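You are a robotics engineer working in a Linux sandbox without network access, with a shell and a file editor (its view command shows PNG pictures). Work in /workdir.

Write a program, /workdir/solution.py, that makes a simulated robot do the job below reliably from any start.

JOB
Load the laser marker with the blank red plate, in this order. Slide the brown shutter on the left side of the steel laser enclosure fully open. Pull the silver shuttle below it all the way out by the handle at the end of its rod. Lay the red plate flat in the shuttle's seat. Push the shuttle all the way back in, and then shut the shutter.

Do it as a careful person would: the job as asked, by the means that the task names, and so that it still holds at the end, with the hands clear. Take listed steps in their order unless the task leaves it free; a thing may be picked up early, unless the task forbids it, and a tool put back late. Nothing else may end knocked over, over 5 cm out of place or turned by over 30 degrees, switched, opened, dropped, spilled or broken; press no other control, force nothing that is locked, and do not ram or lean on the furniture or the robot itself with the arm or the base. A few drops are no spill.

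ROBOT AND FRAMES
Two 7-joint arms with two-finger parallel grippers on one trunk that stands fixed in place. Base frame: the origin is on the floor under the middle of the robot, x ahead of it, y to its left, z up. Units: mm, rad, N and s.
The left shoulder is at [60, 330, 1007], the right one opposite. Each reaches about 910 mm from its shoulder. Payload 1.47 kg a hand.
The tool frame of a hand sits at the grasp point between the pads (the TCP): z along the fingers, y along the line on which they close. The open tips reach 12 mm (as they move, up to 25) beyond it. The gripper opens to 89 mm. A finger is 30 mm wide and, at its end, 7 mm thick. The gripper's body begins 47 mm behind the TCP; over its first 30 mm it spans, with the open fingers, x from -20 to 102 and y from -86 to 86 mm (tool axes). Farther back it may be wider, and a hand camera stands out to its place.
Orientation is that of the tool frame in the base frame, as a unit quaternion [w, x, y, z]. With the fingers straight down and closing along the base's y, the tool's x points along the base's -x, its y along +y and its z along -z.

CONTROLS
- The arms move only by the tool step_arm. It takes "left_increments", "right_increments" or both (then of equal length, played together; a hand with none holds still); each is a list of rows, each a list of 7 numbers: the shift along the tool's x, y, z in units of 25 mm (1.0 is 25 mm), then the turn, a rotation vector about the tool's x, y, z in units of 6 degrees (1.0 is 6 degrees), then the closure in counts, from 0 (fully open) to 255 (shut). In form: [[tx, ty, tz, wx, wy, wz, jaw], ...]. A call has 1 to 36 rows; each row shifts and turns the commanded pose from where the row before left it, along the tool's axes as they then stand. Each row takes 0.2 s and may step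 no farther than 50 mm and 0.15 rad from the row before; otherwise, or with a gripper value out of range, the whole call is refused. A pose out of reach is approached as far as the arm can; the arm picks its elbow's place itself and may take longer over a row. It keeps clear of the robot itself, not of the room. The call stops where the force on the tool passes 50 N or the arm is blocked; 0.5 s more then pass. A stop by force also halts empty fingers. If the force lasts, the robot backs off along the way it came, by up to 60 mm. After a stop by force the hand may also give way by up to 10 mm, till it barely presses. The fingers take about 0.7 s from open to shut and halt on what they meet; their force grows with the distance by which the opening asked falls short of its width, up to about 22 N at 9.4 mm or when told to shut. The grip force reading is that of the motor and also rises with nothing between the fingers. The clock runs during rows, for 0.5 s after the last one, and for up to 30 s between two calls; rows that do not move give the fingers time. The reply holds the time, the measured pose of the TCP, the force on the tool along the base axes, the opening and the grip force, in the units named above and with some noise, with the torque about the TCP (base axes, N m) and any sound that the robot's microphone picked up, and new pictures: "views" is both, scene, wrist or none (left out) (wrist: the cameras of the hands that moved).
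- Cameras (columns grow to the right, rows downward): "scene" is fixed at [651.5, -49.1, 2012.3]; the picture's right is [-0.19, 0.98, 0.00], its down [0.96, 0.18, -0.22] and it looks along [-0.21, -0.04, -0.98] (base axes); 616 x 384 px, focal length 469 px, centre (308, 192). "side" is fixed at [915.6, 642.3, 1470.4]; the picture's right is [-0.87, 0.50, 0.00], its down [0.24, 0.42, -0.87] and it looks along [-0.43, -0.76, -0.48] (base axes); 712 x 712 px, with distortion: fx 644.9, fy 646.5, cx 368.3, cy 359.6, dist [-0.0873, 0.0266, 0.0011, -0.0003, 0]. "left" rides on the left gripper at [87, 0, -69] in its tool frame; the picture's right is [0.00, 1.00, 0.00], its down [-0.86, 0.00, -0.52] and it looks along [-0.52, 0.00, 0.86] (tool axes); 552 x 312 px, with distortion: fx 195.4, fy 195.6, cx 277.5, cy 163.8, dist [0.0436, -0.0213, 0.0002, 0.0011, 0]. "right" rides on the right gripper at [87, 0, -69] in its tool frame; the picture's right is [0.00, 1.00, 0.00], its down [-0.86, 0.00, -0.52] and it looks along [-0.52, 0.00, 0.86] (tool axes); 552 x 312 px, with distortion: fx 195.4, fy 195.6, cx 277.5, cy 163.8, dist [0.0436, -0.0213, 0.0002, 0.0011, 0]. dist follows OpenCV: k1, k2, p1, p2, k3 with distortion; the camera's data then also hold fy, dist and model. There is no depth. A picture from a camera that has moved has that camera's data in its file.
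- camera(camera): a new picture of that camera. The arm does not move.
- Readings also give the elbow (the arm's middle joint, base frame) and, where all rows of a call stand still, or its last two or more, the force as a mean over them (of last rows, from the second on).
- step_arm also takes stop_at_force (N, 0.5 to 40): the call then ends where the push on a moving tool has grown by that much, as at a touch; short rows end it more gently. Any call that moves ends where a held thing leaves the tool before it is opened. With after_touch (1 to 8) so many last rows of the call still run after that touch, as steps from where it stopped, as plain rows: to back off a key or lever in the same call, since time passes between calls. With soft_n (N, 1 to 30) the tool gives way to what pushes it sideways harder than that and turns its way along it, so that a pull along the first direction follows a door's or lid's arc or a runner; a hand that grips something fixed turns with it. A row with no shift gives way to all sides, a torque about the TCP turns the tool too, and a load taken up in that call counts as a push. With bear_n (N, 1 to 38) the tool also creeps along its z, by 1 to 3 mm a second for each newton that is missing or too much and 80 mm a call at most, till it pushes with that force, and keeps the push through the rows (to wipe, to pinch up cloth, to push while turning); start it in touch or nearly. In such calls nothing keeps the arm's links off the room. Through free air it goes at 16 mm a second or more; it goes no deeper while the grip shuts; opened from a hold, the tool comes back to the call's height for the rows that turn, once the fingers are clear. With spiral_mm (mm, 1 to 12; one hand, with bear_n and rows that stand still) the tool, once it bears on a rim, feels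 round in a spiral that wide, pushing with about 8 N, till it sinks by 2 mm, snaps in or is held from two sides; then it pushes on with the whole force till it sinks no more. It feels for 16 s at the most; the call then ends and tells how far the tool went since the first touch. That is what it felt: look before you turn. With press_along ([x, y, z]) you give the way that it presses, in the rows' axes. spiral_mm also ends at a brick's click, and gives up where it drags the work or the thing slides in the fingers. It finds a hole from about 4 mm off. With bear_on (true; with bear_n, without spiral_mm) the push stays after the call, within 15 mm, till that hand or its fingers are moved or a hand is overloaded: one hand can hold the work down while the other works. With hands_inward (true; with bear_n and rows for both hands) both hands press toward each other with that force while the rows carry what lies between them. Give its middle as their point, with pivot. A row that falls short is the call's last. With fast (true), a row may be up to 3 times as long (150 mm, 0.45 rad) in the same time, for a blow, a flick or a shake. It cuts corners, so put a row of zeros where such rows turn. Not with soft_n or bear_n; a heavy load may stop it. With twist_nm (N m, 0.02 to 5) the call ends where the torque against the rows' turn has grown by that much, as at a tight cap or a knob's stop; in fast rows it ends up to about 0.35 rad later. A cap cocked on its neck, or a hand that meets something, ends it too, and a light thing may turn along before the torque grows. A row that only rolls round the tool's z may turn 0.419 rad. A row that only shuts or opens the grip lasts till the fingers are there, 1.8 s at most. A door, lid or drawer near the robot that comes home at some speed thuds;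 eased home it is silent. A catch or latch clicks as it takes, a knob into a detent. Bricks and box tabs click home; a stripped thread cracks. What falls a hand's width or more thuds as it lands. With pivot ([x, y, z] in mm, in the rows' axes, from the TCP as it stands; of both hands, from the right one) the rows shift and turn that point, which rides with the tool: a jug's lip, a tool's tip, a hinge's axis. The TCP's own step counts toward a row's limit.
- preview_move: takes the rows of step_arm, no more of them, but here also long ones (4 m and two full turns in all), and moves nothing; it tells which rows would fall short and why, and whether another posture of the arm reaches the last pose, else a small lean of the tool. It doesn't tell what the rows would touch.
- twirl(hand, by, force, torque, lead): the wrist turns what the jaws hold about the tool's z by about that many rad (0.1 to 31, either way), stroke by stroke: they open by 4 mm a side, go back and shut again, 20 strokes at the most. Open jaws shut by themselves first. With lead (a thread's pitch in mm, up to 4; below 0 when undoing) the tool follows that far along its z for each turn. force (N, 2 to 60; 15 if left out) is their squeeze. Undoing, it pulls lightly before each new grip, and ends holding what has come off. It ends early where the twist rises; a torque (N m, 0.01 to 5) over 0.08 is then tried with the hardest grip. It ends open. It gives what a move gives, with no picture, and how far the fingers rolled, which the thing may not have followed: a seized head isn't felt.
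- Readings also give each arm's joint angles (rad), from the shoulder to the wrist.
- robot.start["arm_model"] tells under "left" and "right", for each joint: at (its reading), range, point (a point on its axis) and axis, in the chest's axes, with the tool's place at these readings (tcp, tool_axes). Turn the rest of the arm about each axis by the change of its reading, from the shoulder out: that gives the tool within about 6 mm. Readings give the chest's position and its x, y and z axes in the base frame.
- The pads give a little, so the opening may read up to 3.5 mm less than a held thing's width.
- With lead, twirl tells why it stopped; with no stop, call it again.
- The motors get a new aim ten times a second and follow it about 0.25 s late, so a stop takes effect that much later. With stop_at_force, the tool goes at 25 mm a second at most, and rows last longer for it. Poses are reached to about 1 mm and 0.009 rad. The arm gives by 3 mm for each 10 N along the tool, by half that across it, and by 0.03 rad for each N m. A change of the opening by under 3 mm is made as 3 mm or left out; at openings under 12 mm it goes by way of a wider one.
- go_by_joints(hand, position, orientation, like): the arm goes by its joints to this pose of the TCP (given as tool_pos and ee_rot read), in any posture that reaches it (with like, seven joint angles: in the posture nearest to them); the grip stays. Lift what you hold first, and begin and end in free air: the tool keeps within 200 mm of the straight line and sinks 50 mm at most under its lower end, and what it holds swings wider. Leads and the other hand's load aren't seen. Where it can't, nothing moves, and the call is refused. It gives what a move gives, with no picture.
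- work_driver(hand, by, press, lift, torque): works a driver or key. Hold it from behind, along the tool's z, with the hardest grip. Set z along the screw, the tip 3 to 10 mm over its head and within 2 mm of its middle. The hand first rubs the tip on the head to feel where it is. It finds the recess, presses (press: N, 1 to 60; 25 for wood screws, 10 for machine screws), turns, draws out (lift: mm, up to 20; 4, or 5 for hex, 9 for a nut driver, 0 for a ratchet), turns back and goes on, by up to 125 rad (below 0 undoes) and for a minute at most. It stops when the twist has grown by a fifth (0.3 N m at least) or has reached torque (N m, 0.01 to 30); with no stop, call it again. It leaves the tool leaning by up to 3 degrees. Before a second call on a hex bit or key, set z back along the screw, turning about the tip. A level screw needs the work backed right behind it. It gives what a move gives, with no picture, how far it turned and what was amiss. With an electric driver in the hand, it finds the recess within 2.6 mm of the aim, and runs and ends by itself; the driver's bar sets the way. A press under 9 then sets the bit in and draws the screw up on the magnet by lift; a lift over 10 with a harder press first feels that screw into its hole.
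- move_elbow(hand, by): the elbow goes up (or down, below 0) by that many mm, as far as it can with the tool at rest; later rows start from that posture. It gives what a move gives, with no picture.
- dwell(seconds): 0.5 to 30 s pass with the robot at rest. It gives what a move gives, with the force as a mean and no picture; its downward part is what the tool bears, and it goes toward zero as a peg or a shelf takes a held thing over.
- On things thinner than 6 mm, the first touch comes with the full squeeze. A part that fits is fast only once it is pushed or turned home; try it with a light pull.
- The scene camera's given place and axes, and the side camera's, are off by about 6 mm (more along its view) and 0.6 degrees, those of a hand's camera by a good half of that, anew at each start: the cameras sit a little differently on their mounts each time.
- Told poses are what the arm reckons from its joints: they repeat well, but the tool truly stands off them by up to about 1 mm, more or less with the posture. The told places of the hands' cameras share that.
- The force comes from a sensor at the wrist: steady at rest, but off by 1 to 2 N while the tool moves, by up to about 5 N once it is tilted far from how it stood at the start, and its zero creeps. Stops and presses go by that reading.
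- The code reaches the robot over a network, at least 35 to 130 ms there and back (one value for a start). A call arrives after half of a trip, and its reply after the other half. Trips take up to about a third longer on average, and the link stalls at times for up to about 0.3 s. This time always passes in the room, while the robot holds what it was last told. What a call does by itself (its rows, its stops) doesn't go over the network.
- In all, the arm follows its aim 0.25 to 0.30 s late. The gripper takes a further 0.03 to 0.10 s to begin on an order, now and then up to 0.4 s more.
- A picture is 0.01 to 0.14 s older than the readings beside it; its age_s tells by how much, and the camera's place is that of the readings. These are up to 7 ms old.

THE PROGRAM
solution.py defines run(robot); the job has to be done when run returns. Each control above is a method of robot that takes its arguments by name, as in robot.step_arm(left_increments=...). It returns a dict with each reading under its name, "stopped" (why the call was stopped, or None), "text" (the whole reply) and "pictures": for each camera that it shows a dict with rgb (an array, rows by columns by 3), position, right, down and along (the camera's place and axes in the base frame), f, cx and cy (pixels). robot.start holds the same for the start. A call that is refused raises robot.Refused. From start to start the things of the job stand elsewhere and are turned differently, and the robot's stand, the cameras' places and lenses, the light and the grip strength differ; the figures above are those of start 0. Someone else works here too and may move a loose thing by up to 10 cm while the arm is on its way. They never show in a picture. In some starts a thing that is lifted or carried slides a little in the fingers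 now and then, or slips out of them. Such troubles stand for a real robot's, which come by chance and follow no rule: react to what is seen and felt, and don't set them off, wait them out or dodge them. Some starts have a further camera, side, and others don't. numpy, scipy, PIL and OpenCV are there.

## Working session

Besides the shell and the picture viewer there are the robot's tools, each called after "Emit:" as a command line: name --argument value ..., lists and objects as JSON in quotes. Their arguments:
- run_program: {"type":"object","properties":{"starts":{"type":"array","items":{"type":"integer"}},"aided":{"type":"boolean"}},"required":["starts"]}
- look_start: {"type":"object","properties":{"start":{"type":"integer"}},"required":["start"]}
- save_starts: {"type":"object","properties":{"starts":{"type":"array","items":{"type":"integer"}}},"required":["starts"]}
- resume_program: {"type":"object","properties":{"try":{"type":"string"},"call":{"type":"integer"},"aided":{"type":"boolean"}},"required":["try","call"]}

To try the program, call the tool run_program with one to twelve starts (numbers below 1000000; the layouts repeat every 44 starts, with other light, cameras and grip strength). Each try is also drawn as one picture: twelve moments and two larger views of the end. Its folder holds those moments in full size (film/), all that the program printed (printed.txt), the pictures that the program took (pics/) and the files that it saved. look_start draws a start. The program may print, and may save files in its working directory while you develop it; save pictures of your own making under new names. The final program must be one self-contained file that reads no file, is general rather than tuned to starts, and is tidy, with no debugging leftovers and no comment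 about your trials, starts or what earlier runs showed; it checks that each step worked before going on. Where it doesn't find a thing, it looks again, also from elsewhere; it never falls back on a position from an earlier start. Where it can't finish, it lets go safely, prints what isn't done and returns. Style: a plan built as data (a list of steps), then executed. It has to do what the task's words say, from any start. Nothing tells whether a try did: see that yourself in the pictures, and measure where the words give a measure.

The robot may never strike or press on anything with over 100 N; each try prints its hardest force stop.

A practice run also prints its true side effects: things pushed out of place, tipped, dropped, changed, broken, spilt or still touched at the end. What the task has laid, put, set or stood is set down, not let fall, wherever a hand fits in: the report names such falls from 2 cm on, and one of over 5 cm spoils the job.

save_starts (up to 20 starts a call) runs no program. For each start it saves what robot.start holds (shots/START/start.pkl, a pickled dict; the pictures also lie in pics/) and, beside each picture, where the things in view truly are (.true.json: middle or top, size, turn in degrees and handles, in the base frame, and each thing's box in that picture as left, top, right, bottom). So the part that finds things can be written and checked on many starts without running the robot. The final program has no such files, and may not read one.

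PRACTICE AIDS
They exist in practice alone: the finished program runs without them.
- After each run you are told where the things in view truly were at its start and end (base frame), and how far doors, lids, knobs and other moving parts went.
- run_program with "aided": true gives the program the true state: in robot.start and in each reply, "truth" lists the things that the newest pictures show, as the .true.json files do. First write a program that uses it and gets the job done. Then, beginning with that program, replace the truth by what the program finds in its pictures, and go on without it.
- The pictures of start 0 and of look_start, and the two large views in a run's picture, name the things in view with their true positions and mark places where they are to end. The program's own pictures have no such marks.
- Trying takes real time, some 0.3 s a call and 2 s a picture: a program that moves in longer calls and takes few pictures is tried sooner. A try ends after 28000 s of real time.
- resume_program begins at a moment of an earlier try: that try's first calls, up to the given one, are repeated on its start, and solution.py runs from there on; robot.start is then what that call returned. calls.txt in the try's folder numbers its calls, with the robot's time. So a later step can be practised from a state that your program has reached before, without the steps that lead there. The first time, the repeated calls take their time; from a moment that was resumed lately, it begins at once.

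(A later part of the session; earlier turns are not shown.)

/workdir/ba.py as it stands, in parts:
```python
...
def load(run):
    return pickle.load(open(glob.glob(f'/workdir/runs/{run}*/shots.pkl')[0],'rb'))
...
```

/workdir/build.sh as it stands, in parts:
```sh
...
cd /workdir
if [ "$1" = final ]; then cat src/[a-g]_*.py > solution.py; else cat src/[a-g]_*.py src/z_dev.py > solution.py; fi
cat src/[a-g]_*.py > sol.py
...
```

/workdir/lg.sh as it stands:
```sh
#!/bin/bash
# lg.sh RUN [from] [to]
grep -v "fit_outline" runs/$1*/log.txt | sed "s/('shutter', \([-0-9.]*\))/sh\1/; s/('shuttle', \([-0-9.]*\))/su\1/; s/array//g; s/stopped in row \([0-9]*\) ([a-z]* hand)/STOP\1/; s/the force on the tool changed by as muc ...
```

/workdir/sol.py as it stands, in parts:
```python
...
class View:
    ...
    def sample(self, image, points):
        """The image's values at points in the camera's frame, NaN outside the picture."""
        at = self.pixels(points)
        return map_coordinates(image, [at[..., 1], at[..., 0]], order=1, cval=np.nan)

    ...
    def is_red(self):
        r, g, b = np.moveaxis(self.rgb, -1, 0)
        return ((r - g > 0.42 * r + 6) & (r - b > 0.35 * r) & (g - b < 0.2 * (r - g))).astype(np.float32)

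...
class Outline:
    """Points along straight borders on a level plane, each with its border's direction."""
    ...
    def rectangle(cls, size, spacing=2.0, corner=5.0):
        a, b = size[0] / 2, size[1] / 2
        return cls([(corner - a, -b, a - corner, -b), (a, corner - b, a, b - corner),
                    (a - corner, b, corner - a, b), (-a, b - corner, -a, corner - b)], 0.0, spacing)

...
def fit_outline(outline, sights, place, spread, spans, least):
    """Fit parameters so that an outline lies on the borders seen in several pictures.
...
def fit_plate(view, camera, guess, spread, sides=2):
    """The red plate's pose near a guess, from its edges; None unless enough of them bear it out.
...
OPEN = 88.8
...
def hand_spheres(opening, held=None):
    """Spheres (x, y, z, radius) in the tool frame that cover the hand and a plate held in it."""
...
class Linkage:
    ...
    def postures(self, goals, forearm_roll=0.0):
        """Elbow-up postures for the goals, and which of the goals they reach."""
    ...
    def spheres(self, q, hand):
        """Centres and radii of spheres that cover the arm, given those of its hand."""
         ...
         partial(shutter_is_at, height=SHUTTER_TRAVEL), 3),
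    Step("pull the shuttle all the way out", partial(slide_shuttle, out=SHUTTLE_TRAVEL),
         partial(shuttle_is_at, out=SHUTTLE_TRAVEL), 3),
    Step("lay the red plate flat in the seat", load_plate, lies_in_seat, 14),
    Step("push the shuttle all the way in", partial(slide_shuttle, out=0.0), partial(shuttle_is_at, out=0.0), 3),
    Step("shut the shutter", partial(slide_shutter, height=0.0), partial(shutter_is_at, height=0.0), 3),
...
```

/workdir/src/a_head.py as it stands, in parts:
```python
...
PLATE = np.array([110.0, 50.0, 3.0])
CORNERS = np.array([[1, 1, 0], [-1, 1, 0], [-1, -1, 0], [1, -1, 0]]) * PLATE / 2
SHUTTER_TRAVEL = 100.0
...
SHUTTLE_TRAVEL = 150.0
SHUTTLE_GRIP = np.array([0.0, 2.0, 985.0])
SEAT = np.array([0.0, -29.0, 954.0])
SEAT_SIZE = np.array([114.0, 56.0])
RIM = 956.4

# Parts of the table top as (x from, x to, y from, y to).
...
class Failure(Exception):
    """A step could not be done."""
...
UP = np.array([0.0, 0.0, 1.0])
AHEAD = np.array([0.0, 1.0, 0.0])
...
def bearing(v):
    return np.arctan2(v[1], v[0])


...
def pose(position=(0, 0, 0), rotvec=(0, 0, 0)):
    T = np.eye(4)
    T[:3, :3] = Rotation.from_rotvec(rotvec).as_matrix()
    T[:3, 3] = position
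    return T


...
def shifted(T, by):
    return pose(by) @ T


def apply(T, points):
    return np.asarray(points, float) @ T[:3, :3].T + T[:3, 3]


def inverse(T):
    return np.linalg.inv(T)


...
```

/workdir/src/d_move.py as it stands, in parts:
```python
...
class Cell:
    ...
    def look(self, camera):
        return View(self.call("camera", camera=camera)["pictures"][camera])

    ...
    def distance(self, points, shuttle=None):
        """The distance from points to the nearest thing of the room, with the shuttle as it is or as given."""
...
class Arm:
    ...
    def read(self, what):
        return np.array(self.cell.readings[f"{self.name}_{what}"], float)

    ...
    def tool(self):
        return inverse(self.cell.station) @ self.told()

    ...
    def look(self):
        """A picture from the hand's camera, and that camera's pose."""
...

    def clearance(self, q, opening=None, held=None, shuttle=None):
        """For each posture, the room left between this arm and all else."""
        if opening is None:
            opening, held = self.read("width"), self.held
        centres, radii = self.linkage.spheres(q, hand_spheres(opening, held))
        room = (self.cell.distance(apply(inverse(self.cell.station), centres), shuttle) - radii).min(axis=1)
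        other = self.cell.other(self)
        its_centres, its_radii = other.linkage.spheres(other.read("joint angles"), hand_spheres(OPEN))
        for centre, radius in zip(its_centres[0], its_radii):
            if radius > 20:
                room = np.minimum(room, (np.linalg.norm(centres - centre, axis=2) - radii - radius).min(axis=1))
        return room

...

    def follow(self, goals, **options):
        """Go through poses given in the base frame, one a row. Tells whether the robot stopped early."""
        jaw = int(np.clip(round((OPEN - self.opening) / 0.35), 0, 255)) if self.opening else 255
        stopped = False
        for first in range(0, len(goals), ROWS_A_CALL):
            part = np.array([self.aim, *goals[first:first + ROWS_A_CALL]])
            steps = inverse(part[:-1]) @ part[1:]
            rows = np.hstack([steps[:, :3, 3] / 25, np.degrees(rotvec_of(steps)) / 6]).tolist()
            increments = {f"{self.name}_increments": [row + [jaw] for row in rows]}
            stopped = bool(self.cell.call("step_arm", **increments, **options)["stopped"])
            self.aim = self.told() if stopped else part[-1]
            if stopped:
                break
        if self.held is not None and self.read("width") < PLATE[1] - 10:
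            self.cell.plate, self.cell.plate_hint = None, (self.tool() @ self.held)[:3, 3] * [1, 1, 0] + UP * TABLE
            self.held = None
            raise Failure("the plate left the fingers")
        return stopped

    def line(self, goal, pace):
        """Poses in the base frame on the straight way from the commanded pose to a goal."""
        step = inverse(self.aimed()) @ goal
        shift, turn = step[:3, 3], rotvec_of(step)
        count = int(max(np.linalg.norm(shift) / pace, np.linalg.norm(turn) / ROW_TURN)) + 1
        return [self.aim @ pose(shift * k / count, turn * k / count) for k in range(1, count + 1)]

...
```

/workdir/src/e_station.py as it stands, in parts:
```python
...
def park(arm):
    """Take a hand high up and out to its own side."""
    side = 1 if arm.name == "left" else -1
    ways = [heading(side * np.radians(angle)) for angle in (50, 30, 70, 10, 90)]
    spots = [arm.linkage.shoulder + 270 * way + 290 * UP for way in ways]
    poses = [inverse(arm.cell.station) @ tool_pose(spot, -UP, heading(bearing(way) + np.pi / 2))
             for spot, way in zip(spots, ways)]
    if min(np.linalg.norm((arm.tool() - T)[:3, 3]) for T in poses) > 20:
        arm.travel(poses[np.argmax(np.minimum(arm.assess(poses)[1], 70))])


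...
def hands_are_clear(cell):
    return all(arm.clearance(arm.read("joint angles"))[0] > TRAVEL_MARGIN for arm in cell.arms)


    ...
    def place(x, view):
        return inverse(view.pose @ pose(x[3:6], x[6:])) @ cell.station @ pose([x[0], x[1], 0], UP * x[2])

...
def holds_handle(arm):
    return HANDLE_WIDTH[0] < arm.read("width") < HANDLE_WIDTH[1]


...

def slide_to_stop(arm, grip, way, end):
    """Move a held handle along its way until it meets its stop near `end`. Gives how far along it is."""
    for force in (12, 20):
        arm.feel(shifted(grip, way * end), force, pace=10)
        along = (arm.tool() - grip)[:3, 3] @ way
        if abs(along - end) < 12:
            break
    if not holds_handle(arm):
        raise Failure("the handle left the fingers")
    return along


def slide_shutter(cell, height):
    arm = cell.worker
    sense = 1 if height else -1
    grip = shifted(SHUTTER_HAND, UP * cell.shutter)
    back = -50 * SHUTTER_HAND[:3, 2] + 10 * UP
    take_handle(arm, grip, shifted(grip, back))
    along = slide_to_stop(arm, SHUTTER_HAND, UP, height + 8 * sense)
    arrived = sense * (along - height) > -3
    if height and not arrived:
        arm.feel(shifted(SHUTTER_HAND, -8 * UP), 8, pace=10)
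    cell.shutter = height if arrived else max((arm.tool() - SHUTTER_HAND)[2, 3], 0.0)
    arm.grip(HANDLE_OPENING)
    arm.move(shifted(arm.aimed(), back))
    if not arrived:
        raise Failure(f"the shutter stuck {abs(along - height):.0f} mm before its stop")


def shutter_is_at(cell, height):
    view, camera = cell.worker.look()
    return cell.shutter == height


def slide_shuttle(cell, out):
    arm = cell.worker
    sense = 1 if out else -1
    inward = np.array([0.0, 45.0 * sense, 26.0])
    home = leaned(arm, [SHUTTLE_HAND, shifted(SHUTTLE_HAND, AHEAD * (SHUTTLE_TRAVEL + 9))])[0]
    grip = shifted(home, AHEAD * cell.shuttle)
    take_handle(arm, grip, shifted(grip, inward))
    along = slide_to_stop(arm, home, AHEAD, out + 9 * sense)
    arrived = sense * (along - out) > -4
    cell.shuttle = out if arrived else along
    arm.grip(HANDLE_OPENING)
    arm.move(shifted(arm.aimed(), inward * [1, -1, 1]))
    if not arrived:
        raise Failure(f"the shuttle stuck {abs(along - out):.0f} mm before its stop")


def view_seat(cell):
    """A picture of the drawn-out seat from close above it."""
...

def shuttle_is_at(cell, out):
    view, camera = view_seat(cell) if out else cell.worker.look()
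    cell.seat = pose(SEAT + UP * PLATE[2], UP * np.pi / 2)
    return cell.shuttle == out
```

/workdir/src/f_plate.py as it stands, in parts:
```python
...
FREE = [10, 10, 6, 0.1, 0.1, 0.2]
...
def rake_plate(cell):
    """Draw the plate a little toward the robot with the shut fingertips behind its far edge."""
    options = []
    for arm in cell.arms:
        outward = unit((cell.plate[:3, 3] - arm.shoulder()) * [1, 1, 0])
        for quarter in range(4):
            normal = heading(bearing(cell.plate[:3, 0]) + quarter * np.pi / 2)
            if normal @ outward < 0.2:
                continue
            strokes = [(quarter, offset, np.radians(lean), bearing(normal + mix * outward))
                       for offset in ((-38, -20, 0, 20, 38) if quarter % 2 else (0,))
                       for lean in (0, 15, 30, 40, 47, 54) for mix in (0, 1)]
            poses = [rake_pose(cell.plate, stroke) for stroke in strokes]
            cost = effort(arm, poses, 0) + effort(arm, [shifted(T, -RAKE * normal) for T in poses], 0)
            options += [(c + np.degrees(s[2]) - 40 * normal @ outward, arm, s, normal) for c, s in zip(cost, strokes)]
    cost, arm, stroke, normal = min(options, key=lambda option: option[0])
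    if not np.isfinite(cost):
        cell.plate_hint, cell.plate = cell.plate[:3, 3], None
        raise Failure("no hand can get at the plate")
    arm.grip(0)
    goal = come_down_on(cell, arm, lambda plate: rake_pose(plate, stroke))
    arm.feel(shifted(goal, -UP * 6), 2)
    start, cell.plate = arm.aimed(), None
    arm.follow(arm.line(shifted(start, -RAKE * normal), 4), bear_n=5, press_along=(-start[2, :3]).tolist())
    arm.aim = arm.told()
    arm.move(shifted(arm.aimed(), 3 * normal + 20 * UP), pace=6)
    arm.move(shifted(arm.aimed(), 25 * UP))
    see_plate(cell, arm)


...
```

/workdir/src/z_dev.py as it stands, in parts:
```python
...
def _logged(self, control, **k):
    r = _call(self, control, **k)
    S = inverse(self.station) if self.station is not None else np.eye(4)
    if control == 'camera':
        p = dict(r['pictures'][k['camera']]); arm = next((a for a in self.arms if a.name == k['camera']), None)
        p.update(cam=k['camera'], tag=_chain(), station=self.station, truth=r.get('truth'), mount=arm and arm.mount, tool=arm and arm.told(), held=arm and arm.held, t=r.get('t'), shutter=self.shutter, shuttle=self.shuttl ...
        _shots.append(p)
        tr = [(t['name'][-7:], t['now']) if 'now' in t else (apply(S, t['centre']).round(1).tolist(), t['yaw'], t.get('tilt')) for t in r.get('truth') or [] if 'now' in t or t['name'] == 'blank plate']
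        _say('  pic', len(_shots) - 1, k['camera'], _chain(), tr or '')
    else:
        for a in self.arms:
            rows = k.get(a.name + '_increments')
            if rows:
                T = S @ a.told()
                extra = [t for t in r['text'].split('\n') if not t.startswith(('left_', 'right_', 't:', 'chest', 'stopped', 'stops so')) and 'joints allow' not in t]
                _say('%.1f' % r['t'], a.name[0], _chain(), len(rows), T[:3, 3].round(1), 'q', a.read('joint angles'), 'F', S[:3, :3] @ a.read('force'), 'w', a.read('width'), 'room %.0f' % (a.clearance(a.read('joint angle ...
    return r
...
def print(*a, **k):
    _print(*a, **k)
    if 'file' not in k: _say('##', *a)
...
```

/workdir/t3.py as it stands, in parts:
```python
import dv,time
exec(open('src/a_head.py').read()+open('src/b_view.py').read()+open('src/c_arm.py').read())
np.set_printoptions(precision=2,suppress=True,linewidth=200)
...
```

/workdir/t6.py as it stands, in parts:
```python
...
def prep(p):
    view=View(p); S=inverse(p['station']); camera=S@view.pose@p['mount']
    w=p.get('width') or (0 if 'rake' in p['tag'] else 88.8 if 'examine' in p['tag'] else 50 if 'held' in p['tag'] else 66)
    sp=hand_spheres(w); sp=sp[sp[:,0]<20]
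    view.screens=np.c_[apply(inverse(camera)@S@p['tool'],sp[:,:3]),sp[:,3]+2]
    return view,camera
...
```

```bash
cd /workdir && python3 - <<'E'
def sub(path, old, new, count=1):
    s=open(path).read(); assert old in s, (path, old); open(path,'w').write(s.replace(old,new,count))
def between(path,a,b,new):
    s=open(path).read(); i=s.index(a); j=s.index(b,i); open(path,'w').write(s[:i]+new+s[j:])
between('src/d_move.py','    def clearance(self','    def follow(self','''    def room(self, q, hand, shuttle=None):
        """For each posture, the room left between the station and this arm with a given hand."""
        centres, radii = self.linkage.spheres(q, hand)
        return (self.cell.distance(apply(inverse(self.cell.station), centres), shuttle) - radii).min(axis=1)

    def clearance(self, q=None):
        """For each posture, or the present one, the room left to the station and the other arm as they are."""
        q = self.read("joint angles") if q is None else q
        hand = hand_spheres(self.read("width"), self.held)
        centres, radii = self.linkage.spheres(q, hand)
        room = self.room(q, hand)
        other = self.cell.other(self)
        its_centres, its_radii = other.linkage.spheres(other.read("joint angles"), hand_spheres(OPEN))
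        for centre, radius in zip(its_centres[0], its_radii):
            if radius > 20:
                room = np.minimum(room, (np.linalg.norm(centres - centre, axis=2) - radii - radius).min(axis=1))
        return room

    def assess(self, poses, opening, held=None, shuttle=None):
        """The postures for tool poses and the room left in each; far below zero where out of reach."""
        q, reached = self.linkage.postures(self.cell.station @ np.array(poses))
        room = np.full(len(q), -1000.0)
        if reached.any():
            room[reached] = self.room(q[reached], hand_spheres(opening, held), shuttle)
        return q, room

''')
s=open('src/e_station.py').read()
s=s.replace('arm.clearance(arm.read("joint angles"))[0]','arm.clearance()[0]').replace('arm.assess(poses)[1]','arm.assess(poses, OPEN)[1]')
open('src/e_station.py','w').write(s)
between('src/e_station.py','def slide_to_stop','def slide_shutter','''def slide_to_stop(arm, grip, way, end):
    """Move a held handle along its way and ease it onto its stop at `end`. Gives how far along it is."""
    sense = 1 if end else -1
    for force in (12, 20):
        goals = arm.line(shifted(grip, way * (end + 8 * sense)), 1.5)
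        arm.follow(goals[:-14][::-6][::-1] + goals[-14:], stop_at_force=force)
        along = (arm.tool() - grip)[:3, 3] @ way
        if sense * (along - end) > -3:
            break
    if not holds_handle(arm):
        raise Failure("the handle left the fingers")
    return along


''')
sub('src/e_station.py','UP, height + 8 * sense)','UP, height)')
sub('src/e_station.py','AHEAD, out + 9 * sense)','AHEAD, out)')
between('src/e_station.py','def shutter_is_at','def slide_shuttle','''def shutter_is_at(cell, height):
    """See whether the shutter's brown pane covers the steel wall above the doorway."""
    view, camera = cell.worker.look()

    def blue(x0, x1):
        points = list(itertools.product(np.linspace(x0, x1, 9), [-96], np.linspace(1055, 1100, 9)))
        return np.nanmedian(view.sample(view.rgb[..., 2], apply(inverse(camera), points)))

    is_open = blue(0, 45) < 0.72 * blue(140, 172)
    if is_open != (cell.shutter > SHUTTER_TRAVEL / 2):
        cell.shutter = SHUTTER_TRAVEL * is_open
    return cell.shutter == height


''')
s=open('src/e_station.py').read(); i=s.index('def shuttle_is_at')
s=s[:i]+'''def shuttle_is_out(cell):
    """Find the seat where it stands when the shuttle is out, and note its exact place."""
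    view, camera = view_seat(cell)
    outline = Outline.rectangle(SEAT_SIZE)
    outline.points -= UP
    seat = pose(SEAT, UP * np.pi / 2)
    in_camera = inverse(camera) @ seat
    x, confirmed = fit_outline(outline, [(view, -view.rgb.mean(axis=2))],
                               lambda x, _: in_camera @ pose(x[:3], UP * x[3]), [3, 3, 0.5, 0.005], (4, 3, 3), 3.0)
    cell.seat = seat @ pose(x[:3], UP * x[3])
    return confirmed.mean() > 0.35


def shuttle_is_in(cell):
    """See whether the red plate shows inside the enclosure, where the seat of the pushed-in shuttle is."""
    view, camera = cell.worker.look()
    inside = shifted(cell.seat, -AHEAD * SHUTTLE_TRAVEL)
    points = apply(inverse(camera) @ inside, Outline.rectangle(PLATE / 2).points)
    return cell.shuttle == 0 and np.nanmean(view.sample(view.is_red(), points)) > 0.4


'''
open('src/e_station.py','w').write(s)
sub('src/a_head.py','SEAT = np.array([0.0, -29.0, 954.0])','SEAT = np.array([0.0, -29.0, 957.0])')
sub('src/a_head.py','RIM = 956.4\n','')
sub('src/g_plan.py','''partial(slide_shuttle, out=SHUTTLE_TRAVEL),
         partial(shuttle_is_at, out=SHUTTLE_TRAVEL), 3)''','partial(slide_shuttle, out=SHUTTLE_TRAVEL), shuttle_is_out, 3)')
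sub('src/g_plan.py','partial(shuttle_is_at, out=0.0)','shuttle_is_in')
sub('src/f_plate.py','(-38, -20, 0, 20, 38)','(-42, -30, -15, 0, 15, 30, 42)')
sub('src/f_plate.py','(0, 15, 30, 40, 47, 54)','(0, 15, 30, 40, 47, 54, 60)')
sub('src/z_dev.py',"'room %.0f' % (a.clearance(a.read('joint angles'))[0] if self.station is not None else 0),","'room %.0f/%.0f' % ((a.clearance()[0], a.room(a.read('joint angles'), np.array([[0, 0, -215., 42]]))[0]) if self.station is not None else (0, 0)),")
E
./build.sh; cat > t10.py <<'E'
# offline checks on logged shots
from t6 import *
import sol
np.set_printoptions(precision=2)
class C: pass
_f=sol.fit_outline
def spy(*a):
    r=_f(*a); spy.last=r[1].mean(); return r
sol.fit_outline=spy
for run in sys.argv[1:]:
  for f in sorted(glob.glob(f'runs/{run}*/shots.pkl')):
    sh=pickle.load(open(f,'rb')); c=C(); c.worker=C(); out=[]; c.shuttle=0
    for i,p in enumerate(sh):
        tag=p['tag']
        if p['cam'] not in ('left','right') or p['mount'] is None: continue
        view,camera=prep(p); c.worker.look=lambda:(view,camera); sol.view_seat=lambda c:(view,camera)
        if 'shutter_is_at' in tag:
            def blue(x0, x1):
                points = list(itertools.product(np.linspace(x0, x1, 9), [-96], np.linspace(1055, 1100, 9)))
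                return np.nanmedian(view.sample(view.rgb[..., 2], apply(inverse(camera), points)))
            out.append('sh%d %.2f'%(p['shutter'],blue(0,45)/blue(140,172)))
        elif 'view_seat<shuttle' in tag:
            shuttle_is_out(c); out.append('seat %s %.1f conf %.2f'%(c.seat[:3,3],np.degrees(bearing(c.seat[:,0])),spy.last))
        elif 'view_seat' in tag:
            r=fit_plate(view,camera,c.seat,FREE,3); out.append(None if r is None else 'plate %s max %s'%((inverse(c.seat)@r)[:3,3],np.abs(apply(inverse(c.seat)@r,CORNERS)).max(0)))
        elif tag.startswith('shuttle_is'):
            inside = shifted(c.seat, -AHEAD * SHUTTLE_TRAVEL)
            out.append('in %.2f'%np.nanmean(view.sample(view.is_red(), apply(inverse(camera) @ inside, Outline.rectangle(PLATE / 2).points))))
    print(f[5:17],*out,sep=' | ')
E
python3 t10.py 010
```

```text
010_start0/s
010_start1/s | sh100 0.50 | seat [  1.41 -29.64 956.85] 90.2 conf 0.92 | plate [ 0.21  1.44 -0.38] max [55.22 26.49  1.28] | in 1.00 | sh0 1.07
010_start27/
010_start4/s
010_start5/s | sh100 0.49 | seat [  1.57 -29.91 957.24] 90.1 conf 0.93 | plate [ 0.18  1.85 -0.3 ] max [55.19 26.87  1.07] | in 1.00 | sh0 1.03
010_start6/s
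```

Emit:
run_program --starts '[0,6,4,27,16,3,8,28]' --aided true

```text
start 0: the program ran to its end; ended at 207 s after 101 calls; force stops 0; side effects: none; picture: runs/011_start0/film.png
truly, at the start (base frame, mm): laser shutter middle [664.0, -281.0, 999.0], slid to -0.0 (shut 0.0, open 100.0); marking shuttle middle [661.0, -334.0, 948.0], slid to 0.0 (shut 0.0, open 150.0); blank plate middle [668.0, 234.0, 901.0], turned 51.0 degrees
truly, at the end (base frame, mm): laser shutter middle [664.0, -281.0, 999.0], slid to -0.0 (shut 0.0, open 100.0); marking shuttle middle [661.0, -334.0, 948.0], slid to -0.0 (shut 0.0, open 150.0); blank plate middle [661.0, -370.0, 955.0], turned 90.0 degrees
truly, parts that move: laser shutter slides from 0 (shut) to 100 (open) mm: -0 at the start, -0 to 100 on the way, -0 at the end; marking shuttle slides from 0 (shut) to 150 (open) mm: 0 at the start, 0 to 150 on the way, -0 at the end
find the laser marker
have the red plate within reach
slide the shutter fully open
pull the shuttle all the way out
lay the red plate flat in the seat
push the shuttle all the way in
shut the shutter
take the hands clear
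The laser marker is loaded.

start 6: the program ran to its end; ended at 201 s after 111 calls; force stops 0; side effects: none; picture: runs/011_start6/film.png
truly, at the start (base frame, mm): laser shutter middle [714.0, -331.0, 999.0], slid to -0.0 (shut 0.0, open 100.0); marking shuttle middle [711.0, -384.0, 948.0], slid to 0.0 (shut 0.0, open 150.0); blank plate middle [892.0, 73.0, 901.0], turned -92.0 degrees; blank plate middle [672.0, 190.0, 901.0], turned -90.0 degrees
truly, at the end (base frame, mm): laser shutter middle [714.0, -331.0, 1098.0], slid to 99.4 (shut 0.0, open 100.0); marking shuttle middle [711.0, -234.0, 948.0], slid to 149.9 (shut 0.0, open 150.0); blank plate middle [788.0, -52.0, 901.0], turned -29.0 degrees; shuttle seat top [711.0, -270.0, 954.0], turned -90.0 degrees
truly, parts that move: laser shutter slides from 0 (shut) to 100 (open) mm: -0 at the start, -0 to 100 on the way, 99.4 at the end; marking shuttle slides from 0 (shut) to 150 (open) mm: 0 at the start, 0 to 150 on the way, 149.9 at the end
find the laser marker
have the red plate within reach
slide the shutter fully open
pull the shuttle all the way out
lay the red plate flat in the seat
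  the plate is not where it was
  no hand can get at the plate
  no hand can get at the plate
  no hand can get at the plate
  no hand can get at the plate
  no hand can get at the plate
  no hand can get at the plate
  no hand can get at the plate
  no hand can get at the plate
  no hand can get at the plate
  no hand can get at the plate
  no hand can get at the plate
  no hand can get at the plate
  no hand can get at the plate
Not done: lay the red plate flat in the seat; push the shuttle all the way in; shut the shutter; take the hands clear

start 4: the program ran to its end; ended at 280 s after 155 calls; force stops 0; side effects: none; picture: runs/011_start4/film.png
truly, at the start (base frame, mm): laser shutter middle [564.0, -381.0, 999.0], slid to -0.0 (shut 0.0, open 100.0); marking shuttle middle [561.0, -434.0, 948.0], slid to 0.0 (shut 0.0, open 150.0); blank plate middle [759.0, 29.0, 901.0], turned -79.0 degrees; electric screwdriver middle [825.0, -69.0, 1102.0], turned -90.0 degrees; blank plate middle [560.0, 260.0, 901.0], turned -90.0 degrees
truly, at the end (base frame, mm): laser shutter middle [564.0, -381.0, 1098.0], slid to 99.4 (shut 0.0, open 100.0); marking shuttle middle [561.0, -284.0, 948.0], slid to 150.0 (shut 0.0, open 150.0); blank plate middle [666.0, -248.0, 919.0], turned -48.0 degrees; shuttle seat top [561.0, -320.0, 954.0], turned -90.0 degrees
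truly, parts that move: laser shutter slides from 0 (shut) to 100 (open) mm: -0 at the start, -0 to 100 on the way, 99.4 at the end; marking shuttle slides from 0 (shut) to 150 (open) mm: 0 at the start, 0 to 150 on the way, 150 at the end
find the laser marker
have the red plate within reach
slide the shutter fully open
pull the shuttle all the way out
lay the red plate flat in the seat
  the plate left the fingers
  the plate left the fingers
  no hand can get at the plate
  no hand can get at the plate
  no hand can get at the plate
  no hand can get at the plate
  no hand can get at the plate
  no hand can get at the plate
  no hand can get at the plate
  no hand can get at the plate
  no hand can get at the plate
  no hand can get at the plate
  no hand can get at the plate
  no hand can get at the plate
Not done: lay the red plate flat in the seat; push the shuttle all the way in; shut the shutter; take the hands clear

start 27: the program ran to its end; ended at 189 s after 94 calls; force stops 0; side effects: none; picture: runs/011_start27/film.png
truly, at the start (base frame, mm): laser shutter middle [201.0, -810.0, 999.0], slid to -0.0 (shut 0.0, open 100.0); marking shuttle middle [161.0, -845.0, 948.0], slid to 0.0 (shut 0.0, open 150.0); blank plate middle [488.0, -751.0, 901.0], turned -36.0 degrees
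truly, at the end (base frame, mm): laser shutter middle [201.0, -810.0, 999.0], slid to -0.0 (shut 0.0, open 100.0); marking shuttle middle [161.0, -845.0, 948.0], slid to -0.0 (shut 0.0, open 150.0); blank plate middle [136.0, -870.0, 955.0], turned 45.0 degrees
truly, parts that move: laser shutter slides from 0 (shut) to 100 (open) mm: -0 at the start, -0 to 100 on the way, -0 at the end; marking shuttle slides from 0 (shut) to 150 (open) mm: 0 at the start, 0 to 150 on the way, -0 at the end
find the laser marker
have the red plate within reach
slide the shutter fully open
pull the shuttle all the way out
lay the red plate flat in the seat
push the shuttle all the way in
shut the shutter
take the hands clear
The laser marker is loaded.

start 16: the program ran to its end; ended at 294 s after 157 calls; force stops 0; side effects: none; picture: runs/011_start16/film.png
truly, at the start (base frame, mm): laser shutter middle [664.0, -281.0, 999.0], slid to -0.0 (shut 0.0, open 100.0); marking shuttle middle [661.0, -334.0, 948.0], slid to 0.0 (shut 0.0, open 150.0); blank plate middle [856.0, 33.0, 901.0], turned -97.0 degrees
truly, at the end (base frame, mm): laser shutter middle [664.0, -281.0, 999.0], slid to -0.0 (shut 0.0, open 100.0); marking shuttle middle [661.0, -334.0, 948.0], slid to -0.0 (shut 0.0, open 150.0); blank plate middle [662.0, -370.0, 955.0], turned -89.0 degrees
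truly, parts that move: laser shutter slides from 0 (shut) to 100 (open) mm: -0 at the start, -0 to 100 on the way, -0 at the end; marking shuttle slides from 0 (shut) to 150 (open) mm: 0 at the start, 0 to 150 on the way, -0 at the end
find the laser marker
have the red plate within reach
  the plate lies 5 mm from where it was expected
  the plate lies 6 mm from where it was expected
  the right arm met something on its way
  the plate left the fingers
slide the shutter fully open
pull the shuttle all the way out
lay the red plate flat in the seat
push the shuttle all the way in
shut the shutter
take the hands clear
The laser marker is loaded.

start 3: the program ran to its end; ended at 222 s after 118 calls; force stops 0; side effects: none; picture: runs/011_start3/film.png
truly, at the start (base frame, mm): laser shutter middle [714.0, -331.0, 999.0], slid to -0.0 (shut 0.0, open 100.0); marking shuttle middle [711.0, -384.0, 948.0], slid to 0.0 (shut 0.0, open 150.0); blank plate middle [687.0, 61.0, 901.0], turned 0.0 degrees
truly, at the end (base frame, mm): laser shutter middle [714.0, -331.0, 999.0], slid to -0.0 (shut 0.0, open 100.0); marking shuttle middle [711.0, -384.0, 948.0], slid to 0.0 (shut 0.0, open 150.0); blank plate middle [711.0, -421.0, 955.0], turned 91.0 degrees
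truly, parts that move: laser shutter slides from 0 (shut) to 100 (open) mm: -0 at the start, -0 to 100 on the way, -0 at the end; marking shuttle slides from 0 (shut) to 150 (open) mm: 0 at the start, 0 to 150 on the way, 0 at the end
find the laser marker
have the red plate within reach
slide the shutter fully open
pull the shuttle all the way out
lay the red plate flat in the seat
  the plate left the fingers
push the shuttle all the way in
shut the shutter
take the hands clear
The laser marker is loaded.

start 8: the program ran to its end; ended at 217 s after 102 calls; force stops 0; side effects: none; picture: runs/011_start8/film.png
truly, at the start (base frame, mm): laser shutter middle [664.0, -331.0, 999.0], slid to -0.0 (shut 0.0, open 100.0); marking shuttle middle [661.0, -384.0, 948.0], slid to 0.0 (shut 0.0, open 150.0); blank plate middle [673.0, 182.0, 901.0], turned -179.0 degrees; blank plate middle [571.0, 190.0, 901.0], turned -90.0 degrees
truly, at the end (base frame, mm): laser shutter middle [664.0, -331.0, 999.0], slid to -0.0 (shut 0.0, open 100.0); marking shuttle middle [661.0, -384.0, 948.0], slid to -0.0 (shut 0.0, open 150.0); blank plate middle [661.0, -419.0, 955.0], turned 90.0 degrees
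truly, parts that move: laser shutter slides from 0 (shut) to 100 (open) mm: -0 at the start, -0 to 100 on the way, -0 at the end; marking shuttle slides from 0 (shut) to 150 (open) mm: 0 at the start, 0 to 150 on the way, -0 at the end
find the laser marker
have the red plate within reach
slide the shutter fully open
pull the shuttle all the way out
lay the red plate flat in the seat
push the shuttle all the way in
shut the shutter
take the hands clear
The laser marker is loaded.

start 28: the program ran to its end; ended at 121 s after 58 calls; force stops 0; side effects: none; picture: runs/011_start28/film.png
truly, at the start (base frame, mm): laser shutter middle [764.0, -381.0, 999.0], slid to -0.0 (shut 0.0, open 100.0); marking shuttle middle [761.0, -434.0, 948.0], slid to 0.0 (shut 0.0, open 150.0); blank plate middle [838.0, -43.0, 901.0], turned 166.0 degrees; blank plate middle [760.0, 61.0, 901.0], turned -90.0 degrees
truly, at the end (base frame, mm): laser shutter middle [764.0, -381.0, 1098.0], slid to 99.4 (shut 0.0, open 100.0); marking shuttle middle [761.0, -284.0, 948.0], slid to 149.8 (shut 0.0, open 150.0); blank plate middle [703.0, -122.0, 901.0], turned 119.0 degrees; shuttle seat top [761.0, -320.0, 954.0], turned -90.0 degrees
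truly, parts that move: laser shutter slides from 0 (shut) to 100 (open) mm: -0 at the start, -0 to 99.9 on the way, 99.4 at the end; marking shuttle slides from 0 (shut) to 150 (open) mm: 0 at the start, 0 to 150 on the way, 149.8 at the end
find the laser marker
have the red plate within reach
slide the shutter fully open
pull the shuttle all the way out
  the handle is not between the fingers
  the right arm has no room at its goal
  the right arm has no room at its goal
Not done: pull the shuttle all the way out; lay the red plate flat in the seat; push the shuttle all the way in; shut the shutter; take the hands clear
```

```bash
cd /workdir && W=210 ./lg.sh 011_start4 | grep -v "poses_from" | sed -n '/lay the red/,$p' | head -90
```

```text
## lay the red plate flat in the seat
 pick right (-1, 0, 22) (([ 61.1, 289.5, 903. ]), ([ 0. , 0. , -89.8])) blue (([ -1., 554., 903.]), ([ 0., 0., 90.]))
127.9 r grip<pick_plate<pick_plate 2 [ 0. 12.1 1000. ] q [-0.31 0.1 0.42 1.84 -0.04 1.22 -1.44] F [-0. 0.3 0. ] w 66.0 room 17/63 
130.2 r travel<come_down_on<pick_plate 8 [ 1.6 230.4 1035.1] q [ 0.02 0.35 0.56 1.45 -0.13 1.37 -0.98] F [-0.2 0.2 -0.3] w 66.0 room 66/110 
131.9 r travel<come_down_on<pick_plate 5 [ 47.1 302.4 968.8] q [ 0.26 0.7 0.5 1.12 -0.31 1.4 -0.86] F [-0.2 0.4 -0.4] w 66.0 room 49/75 
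 pic 12 right see_plate<come_down_on<pick_plate [sh99.4, su150.0, ([59.2, 289.5, 901.0], -90.0, 0), ([-3.3, 551.1, 901.0], -90.0, 0)]
 fit_plate (([ 59.7, 288.1, 902.9]), ([ -0.1, 0. , -90.2])) 
134.4 r move<come_down_on<pick_plate 4 [ 59.2 310. 931.1] q [ 0.28 0.77 0.47 1.1 -0.33 1.34 -0.85] F [-0. 0.4 -0.1] w 66.0 room 11/72 
 pic 13 right see_plate<come_down_on<pick_plate [sh99.4, su150.0, ([59.2, 289.5, 901.0], -90.0, 0), ([-3.3, 551.1, 901.0], -90.0, 0)]
 fit_plate (([ 59.8, 287.8, 902.5]), ([ -0.1, -0. , -90.2])) 
135.5 r move<come_down_on<pick_plate 1 [ 59.1 310. 931.2] q [ 0.28 0.77 0.47 1.1 -0.33 1.34 -0.85] F [-0.1 0.1 -0.1] w 66.0 room 11/72 
138.9 r feel<pick_plate<pick_plate 17 [ 59.4 309.7 919.7] q [ 0.27 0.78 0.47 1.13 -0.33 1.31 -0.84] F [-0.2 0.4 0.3] w 66.0 room -1/70 STOP14: 
139.7 r move<pick_plate<pick_plate 1 [ 59.4 309.8 921.9] q [ 0.28 0.77 0.47 1.12 -0.33 1.31 -0.84] F [-0.2 0.2 -0.2] w 66.0 room 2/71 
141.5 r grip<pick_plate<pick_plate 2 [ 59.5 309.9 923. ] q [ 0.28 0.77 0.47 1.12 -0.33 1.31 -0.84] F [-0.1 0.3 2.2] w 49.9 room -1/71 
142.8 r move<pick_plate<pick_plate 3 [ 59.8 310.4 931.5] q [ 0.29 0.77 0.47 1.1 -0.34 1.34 -0.84] F [-0.1 -0. -0.3] w 49.9 room 8/73 
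145.0 r move<withdraw<pick_plate 6 [ 44.7 300.9 968.4] q [ 0.26 0.68 0.49 1.15 -0.31 1.38 -0.85] F [ 0.2 0.2 -0.5] w 49.9 room 44/77 
 pic 14 right see_held_plate<pick_plate<pick_plate [sh99.4, su150.0, ([44.2, 280.4, 947.0], -90.0, 0), ([-3.3, 551.1, 901.0], -90.0, 0)]
 fit_plate (([-22.2, 0.5, 20.6]), ([ 0.3, -0.5, 0.2])) 
148.1 r travel<lay_plate<load_plate 9 [ 84. 193.2 1015.4] q [ 0.11 0.63 0.46 1.08 -0.29 1.5 -1.07] F [ 0.1 0.2 -0.5] w 49.9 room 44/56 
149.7 r travel<lay_plate<load_plate 9 [ 61.3 143.6 1028.3] q [ 0. 0.45 0.47 1.31 -0.26 1.44 -1.15] F [0.2 0.2 0. ] w 0.0 room 26/81 STOP5: the held thing left the tool; the commanded ['heard: thud']
## the plate left the fingers
151.3 r grip<examine<find_plate 2 [ 61.3 143.6 1028.5] q [ 0. 0.45 0.47 1.31 -0.26 1.44 -1.15] F [ 0.1 0.3 -0.1] w 88.7 room 22/81 
152.7 r travel<examine<find_plate 3 [ 63.1 106. 1019.8] q [-0.1 0.4 0.46 1.41 -0.17 1.37 -1.21] F [-0.1 0.4 -0.3] w 88.7 room 25/65 
 pic 15 right see_plate<examine<find_plate [sh99.4, su150.0, ([71.0, 147.6, 901.0], -87.0, 0)]
 fit_plate (([ 71.6, 146.1, 902.4]), ([ 0. , -0. , 92.6])) 
 handover_spot (([ 60., 210., 903.]), ([ 0., 0., -90.])) cpu 0.4
 pick left (-1, 40, -32) (([ 71.6, 146.5, 903. ]), ([ 0. , 0. , 92.6])) blue (([ -1., 554., 903.]), ([ 0., 0., 90.]))
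154.4 l grip<pick_plate<pick_plate 2 [-331.6 826.6 1297.3] q [-0.95 -0.37 0.04 1.39 0.02 2.12 1.54] F [ 0.2 -0.7 -0.2] w 66.0 room 185/185 
157.8 r travel<park<make_way_for 12 [-218.8 40. 1170. ] q [-0.21 -0.55 0.34 1.91 0.11 1.8 -0.96] F [ 0.2 -0.1 -0.3] w 88.7 room 100/171 
161.2 r travel<park<make_way_for 14 [-405. -295.9 1298.6] q [-0.42 -0.43 -0.43 1.37 -0.21 2.16 -1.28] F [-0. 0.1 0. ] w 88.7 room 106/190 
169.2 l travel<come_down_on<pick_plate 36 [ 34.3 224. 988.6] q [ 0.14 0.45 0.44 1.62 0.55 0.79 -1.19] F [ 1.4 -0.79 -0.6 ] w 66.0 room 33/149 
170.3 l travel<come_down_on<pick_plate 2 [ 54.5 191.6 972.4] q [ 0.18 0.6 0.45 1.47 0.47 0.79 -1.29] F [ 1.01 -1.09 -0.3 ] w 66.0 room 8/135 
 pic 16 left see_plate<come_down_on<pick_plate [sh99.4, su150.0, ([71.0, 147.6, 901.0], -87.0, 0), ([-3.3, 551.1, 901.0], -90.0, 0)]
 fit_plate (([ 73. , 147.9, 905.1]), ([ 0., -0., 93.])) 
172.9 l move<come_down_on<pick_plate 4 [ 71.2 182.8 935.1] q [ 0.21 0.7 0.44 1.4 0.45 0.75 -1.31] F [ 1.61 -1.39 -0.4 ] w 66.0 room 12/123 
 pic 17 left see_plate<come_down_on<pick_plate [sh99.4, su150.0, ([71.0, 147.6, 901.0], -87.0, 0), ([-3.3, 551.1, 901.0], -90.0, 0)]
 fit_plate (([ 73. , 147.6, 905.7]), ([ 0., -0., 93.])) 
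174.0 l move<come_down_on<pick_plate 1 [ 70.9 182.9 935. ] q [ 0.21 0.7 0.44 1.4 0.45 0.75 -1.31] F [ 1.21 -1.29 -0.4 ] w 66.0 room 12/123 
177.4 l feel<pick_plate<pick_plate 16 [ 71.2 183. 924.6] q [ 0.21 0.72 0.45 1.41 0.46 0.73 -1.32] F [ 1.71 -1.09 0.2 ] w 66.0 room 1/122 STOP14: 
178.3 l move<pick_plate<pick_plate 1 [ 71. 183.1 925.7] q [ 0.21 0.72 0.44 1.41 0.46 0.73 -1.32] F [ 1.41 -1.09 -0.6 ] w 66.0 room 2/122 
179.8 l grip<pick_plate<pick_plate 2 [ 71.2 182.9 927.1] q [ 0.21 0.71 0.45 1.41 0.46 0.73 -1.32] F [ 2.7 -0.48 1.7 ] w 49.9 room 1/122 
181.0 l move<pick_plate<pick_plate 3 [ 71.1 182.7 934.6] q [ 0.21 0.7 0.44 1.4 0.45 0.75 -1.31] F [ 1.51 -0.89 -1.3 ] w 49.9 room 8/123 
183.3 l move<withdraw<pick_plate 6 [ 56.4 193. 971.8] q [ 0.18 0.6 0.46 1.46 0.47 0.79 -1.29] F [ 1.41 -1.19 -1.1 ] w 49.9 room 17/134 
 pic 18 left see_held_plate<pick_plate<pick_plate [sh99.4, su150.0, ([57.9, 156.5, 946.0], -88.0, 0), ([-3.3, 551.1, 901.0], -90.0, 0)]
 fit_plate (([13.8, -1.2, 39.6]), ([39.8, 0.3, 0.6])) 
 handover_spot (([ 60., 210., 903.]), ([ 0., 0., -90.])) cpu 0.4
185.7 l travel<put_plate_aside<bring_plate_near 5 [ 43.2 255.2 969.9] q [ 0.03 0.49 0.49 1.62 0.55 0.84 -1.45] F [ 1.11 -0.99 -1.2 ] w 49.9 room 7/146 
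 pic 19 left see_held_plate<put_plate_aside<bring_plate_near [sh99.4, su150.0, ([43.6, 219.4, 944.0], -90.0, 1), ([-3.3, 551.1, 901.0], -90.0, 0)]
 fit_plate (([13.5, -1.6, 39.5]), ([39.6, 0.5, 0.8])) 
188.2 l move<put_plate_aside<bring_plate_near 4 [ 58.3 246.2 932.7] q [ 0.05 0.58 0.48 1.59 0.53 0.78 -1.48] F [ 1.4 -0.69 -1. ] w 49.9 room 7/136 
190.9 l feel<set_down<put_plate_aside 17 [ 58.4 246.2 927.3] q [ 0.05 0.59 0.49 1.59 0.53 0.76 -1.49] F [ 1.71 -0.89 0. ] w 49.9 room 2/136 STOP11: 
192.2 l grip<set_down<put_plate_aside 2 [ 58.4 246.2 927.2] q [ 0.05 0.59 0.49 1.59 0.53 0.76 -1.49] F [ 1.51 -0.99 -0.7 ] w 66.0 room 4/136 
193.5 l move<set_down<put_plate_aside 3 [ 58.3 246.3 935.7] q [ 0.05 0.58 0.49 1.58 0.53 0.78 -1.48] F [ 1.11 -0.89 -0.4 ] w 66.0 room 12/137 
194.9 l move<put_plate_aside<bring_plate_near 4 [ 42.4 254.8 969. ] q [ 0.03 0.48 0.5 1.63 0.54 0.83 -1.45] F [ 1. -0.59 -0.8 ] w 66.0 room 46/146 
 pic 20 left see_plate<put_plate_aside<bring_plate_near [sh99.4, su150.0, ([58.6, 209.5, 901.0], -90.0, 0), ([-3.3, 551.1, 901.0], -90.0, 0)]
 fit_plate (([ 60.2, 210.2, 905.9]), ([ 0. , -0. , -89.9])) 
 pick right (-1, 0, 22) (([ 60.2, 209.8, 903. ]), ([ 0. , 0. , -89.9])) blue (([ -1., 554., 903.]), ([ 0., 0., 90.]))
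196.4 r grip<pick_plate<pick_plate 2 [-405.3 -295.7 1298.7] q [-0.42 -0.43 -0.43 1.37 -0.21 2.16 -1.29] F [ 0. -0.2 -0.2] w 66.0 room 106/190 
204.3 l travel<park<make_way_for 36 [-318.3 804.8 1286.3] q [-0.96 -0.43 0.09 1.48 0.06 2.09 1.43] F [ 0.5 -0.4 -0.4] w 66.0 room 184/184 
205.3 l travel<park<make_way_for 2 [-331.8 824.5 1298.1] q [-1.01 -0.38 0.08 1.39 0.04 2.13 1.53] F [ 0.5 -0.4 -0.3] w 66.0 room 185/185 
210.2 r travel<come_down_on<pick_plate 20 [ -98.5 160.5 1096.3] q [-0.07 -0.09 0.54 1.75 -0.04 1.49 -0.76] F [ 0. -0.1 -0.2] w 66.0 room 97/180 
212.5 r travel<come_down_on<pick_plate 8 [ 43.3 223.4 965.9] q [ 0.02 0.54 0.59 1.41 -0.3 1.29 -0.94] F [ 0.2 -0.1 -0.6] w 66.0 room 45/68 
 pic 21 right see_plate<come_down_on<pick_plate [sh99.4, su150.0, ([58.6, 209.5, 901.0], -90.0, 0), ([-3.3, 551.1, 901.0], -90.0, 0)]
 fit_plate (([ 58.9, 208.1, 902.4]), ([ -0.1, 0. , -90.4])) 
215.0 r move<come_down_on<pick_plate 4 [ 58.3 231. 930.8] q [ 0.05 0.62 0.56 1.38 -0.34 1.24 -0.92] F [ 0.1 -0.1 -0.1] w 66.0 room 10/53 
 pic 22 right see_plate<come_down_on<pick_plate [sh99.4, su150.0, ([58.6, 209.5, 901.0], -90.0, 0), ([-3.3, 551.1, 901.0], -90.0, 0)]
 fit_plate (([ 59. , 208. , 902.7]), ([ -0.1, -0. , -90.3])) 
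216.1 r move<come_down_on<pick_plate 1 [ 58.3 231. 931.1] q [ 0.05 0.62 0.56 1.38 -0.34 1.24 -0.92] F [ 0. -0.2 -0.1] w 66.0 room 11/53 
219.4 r feel<pick_plate<pick_plate 17 [ 58.7 231.4 919.7] q [ 0.05 0.63 0.56 1.4 -0.34 1.22 -0.92] F [-0.1 0.1 0.4] w 66.0 room -1/51 STOP14: 
220.3 r move<pick_plate<pick_plate 1 [ 58.8 231.4 921.8] q [ 0.05 0.62 0.56 1.39 -0.34 1.22 -0.92] F [ 0.1 0.1 -0.2] w 66.0 room 2/51 
221.8 r grip<pick_plate<pick_plate 2 [ 58.4 231. 923.2] q [ 0.04 0.62 0.56 1.4 -0.33 1.22 -0.92] F [ 0.1 -0.4 2.1] w 49.9 room -0/51 
223.0 r move<pick_plate<pick_plate 3 [ 58.8 229.7 930.9] q [ 0.04 0.61 0.56 1.39 -0.33 1.23 -0.93] F [ 0.1 0.1 -0.5] w 49.9 room 7/53 
227.0 r move<withdraw<pick_plate 11 [139.7 228.9 945.6] q [ 0.24 1.02 0.47 0.61 -0.39 1.57 -1.05] F [ 0.2 0.2 -0.4] w 49.9 room 22/49 
 pic 23 right see_held_plate<pick_plate<pick_plate [sh99.4, su150.0, ([139.6, 208.0, 923.0], -91.0, 0), ([-3.3, 551.1, 901.0], -90.0, 0)]
 fit_plate (([-22.8, 0.3, 21.1]), ([ 0.3, -0.2, 0.3])) 
230.8 r travel<lay_plate<load_plate 14 [ 70.9 70.9 1048.2] q [-0.2 0.42 0.53 1.31 -0.22 1.47 -1.28] F [ 0.1 0.3 -0.6] w 49.9 room 49/49 
232.2 r travel<lay_plate<load_plate 8 [ 31.4 41.8 1023.5] q [-0.32 0.23 0.53 1.64 -0.12 1.31 -1.36] F [ 0.1 0.2 -0.1] w 0.9 room 21/80 STOP5: the held thing left the tool; the commanded 
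## the plate left the fingers
233.9 r grip<examine<find_plate 2 [ 31.4 41.9 1023.4] q [-0.32 0.23 0.53 1.64 -0.12 1.31 -1.36] F [ 0.1 0.2 -0.1] w 88.7 room 46/80 
235.3 r travel<examine<find_plate 4 [ 31.7 3.9 1099.8] q [-0.34 0.23 0.5 1.4 -0.11 1.53 -1.41] F [-0.1 0.1 -0.2] w 88.7 room 36/79 
 pic 24 right see_plate<examine<find_plate [sh99.4, su150.0, ([105.6, 43.8, 919.0], -48.0, 53)]
 fit_plate None 
 fit_plate None 
 fit_plate (([107.4, 43.1, 913.9]), ([ -0.4, 53.2, 132.4])) 
 fit_plate None 
236.8 r grip<examine<find_plate 2 [ 31.7 3.9 1100.1] q [-0.34 0.23 0.5 1.4 -0.11 1.54 -1.41] F [ 0.1 0.1 -0.3] w 88.7 room 36/78 
241.5 r travel<examine<find_plate 20 [ 59.6 61.7 1112.7] q [-0.02 0.39 0.28 1.13 -0.08 1.64 0.65] F [-0.1 0.1 0.1] w 88.7 room 46/74 
243.2 r travel<examine<find_plate 5 [ 98.7 49.4 1099.5] q [ 0.04 0.56 0.2 0.9 -0.11 1.7 0.98] F [ 0.1 0.3 -0.2] w 88.7 room 45/48 
 pic 25 right see_plate<examine<find_plate [sh99.4, su150.0, ([105.6, 43.8, 919.0], -48.0, 53)]
 fit_plate None 
```

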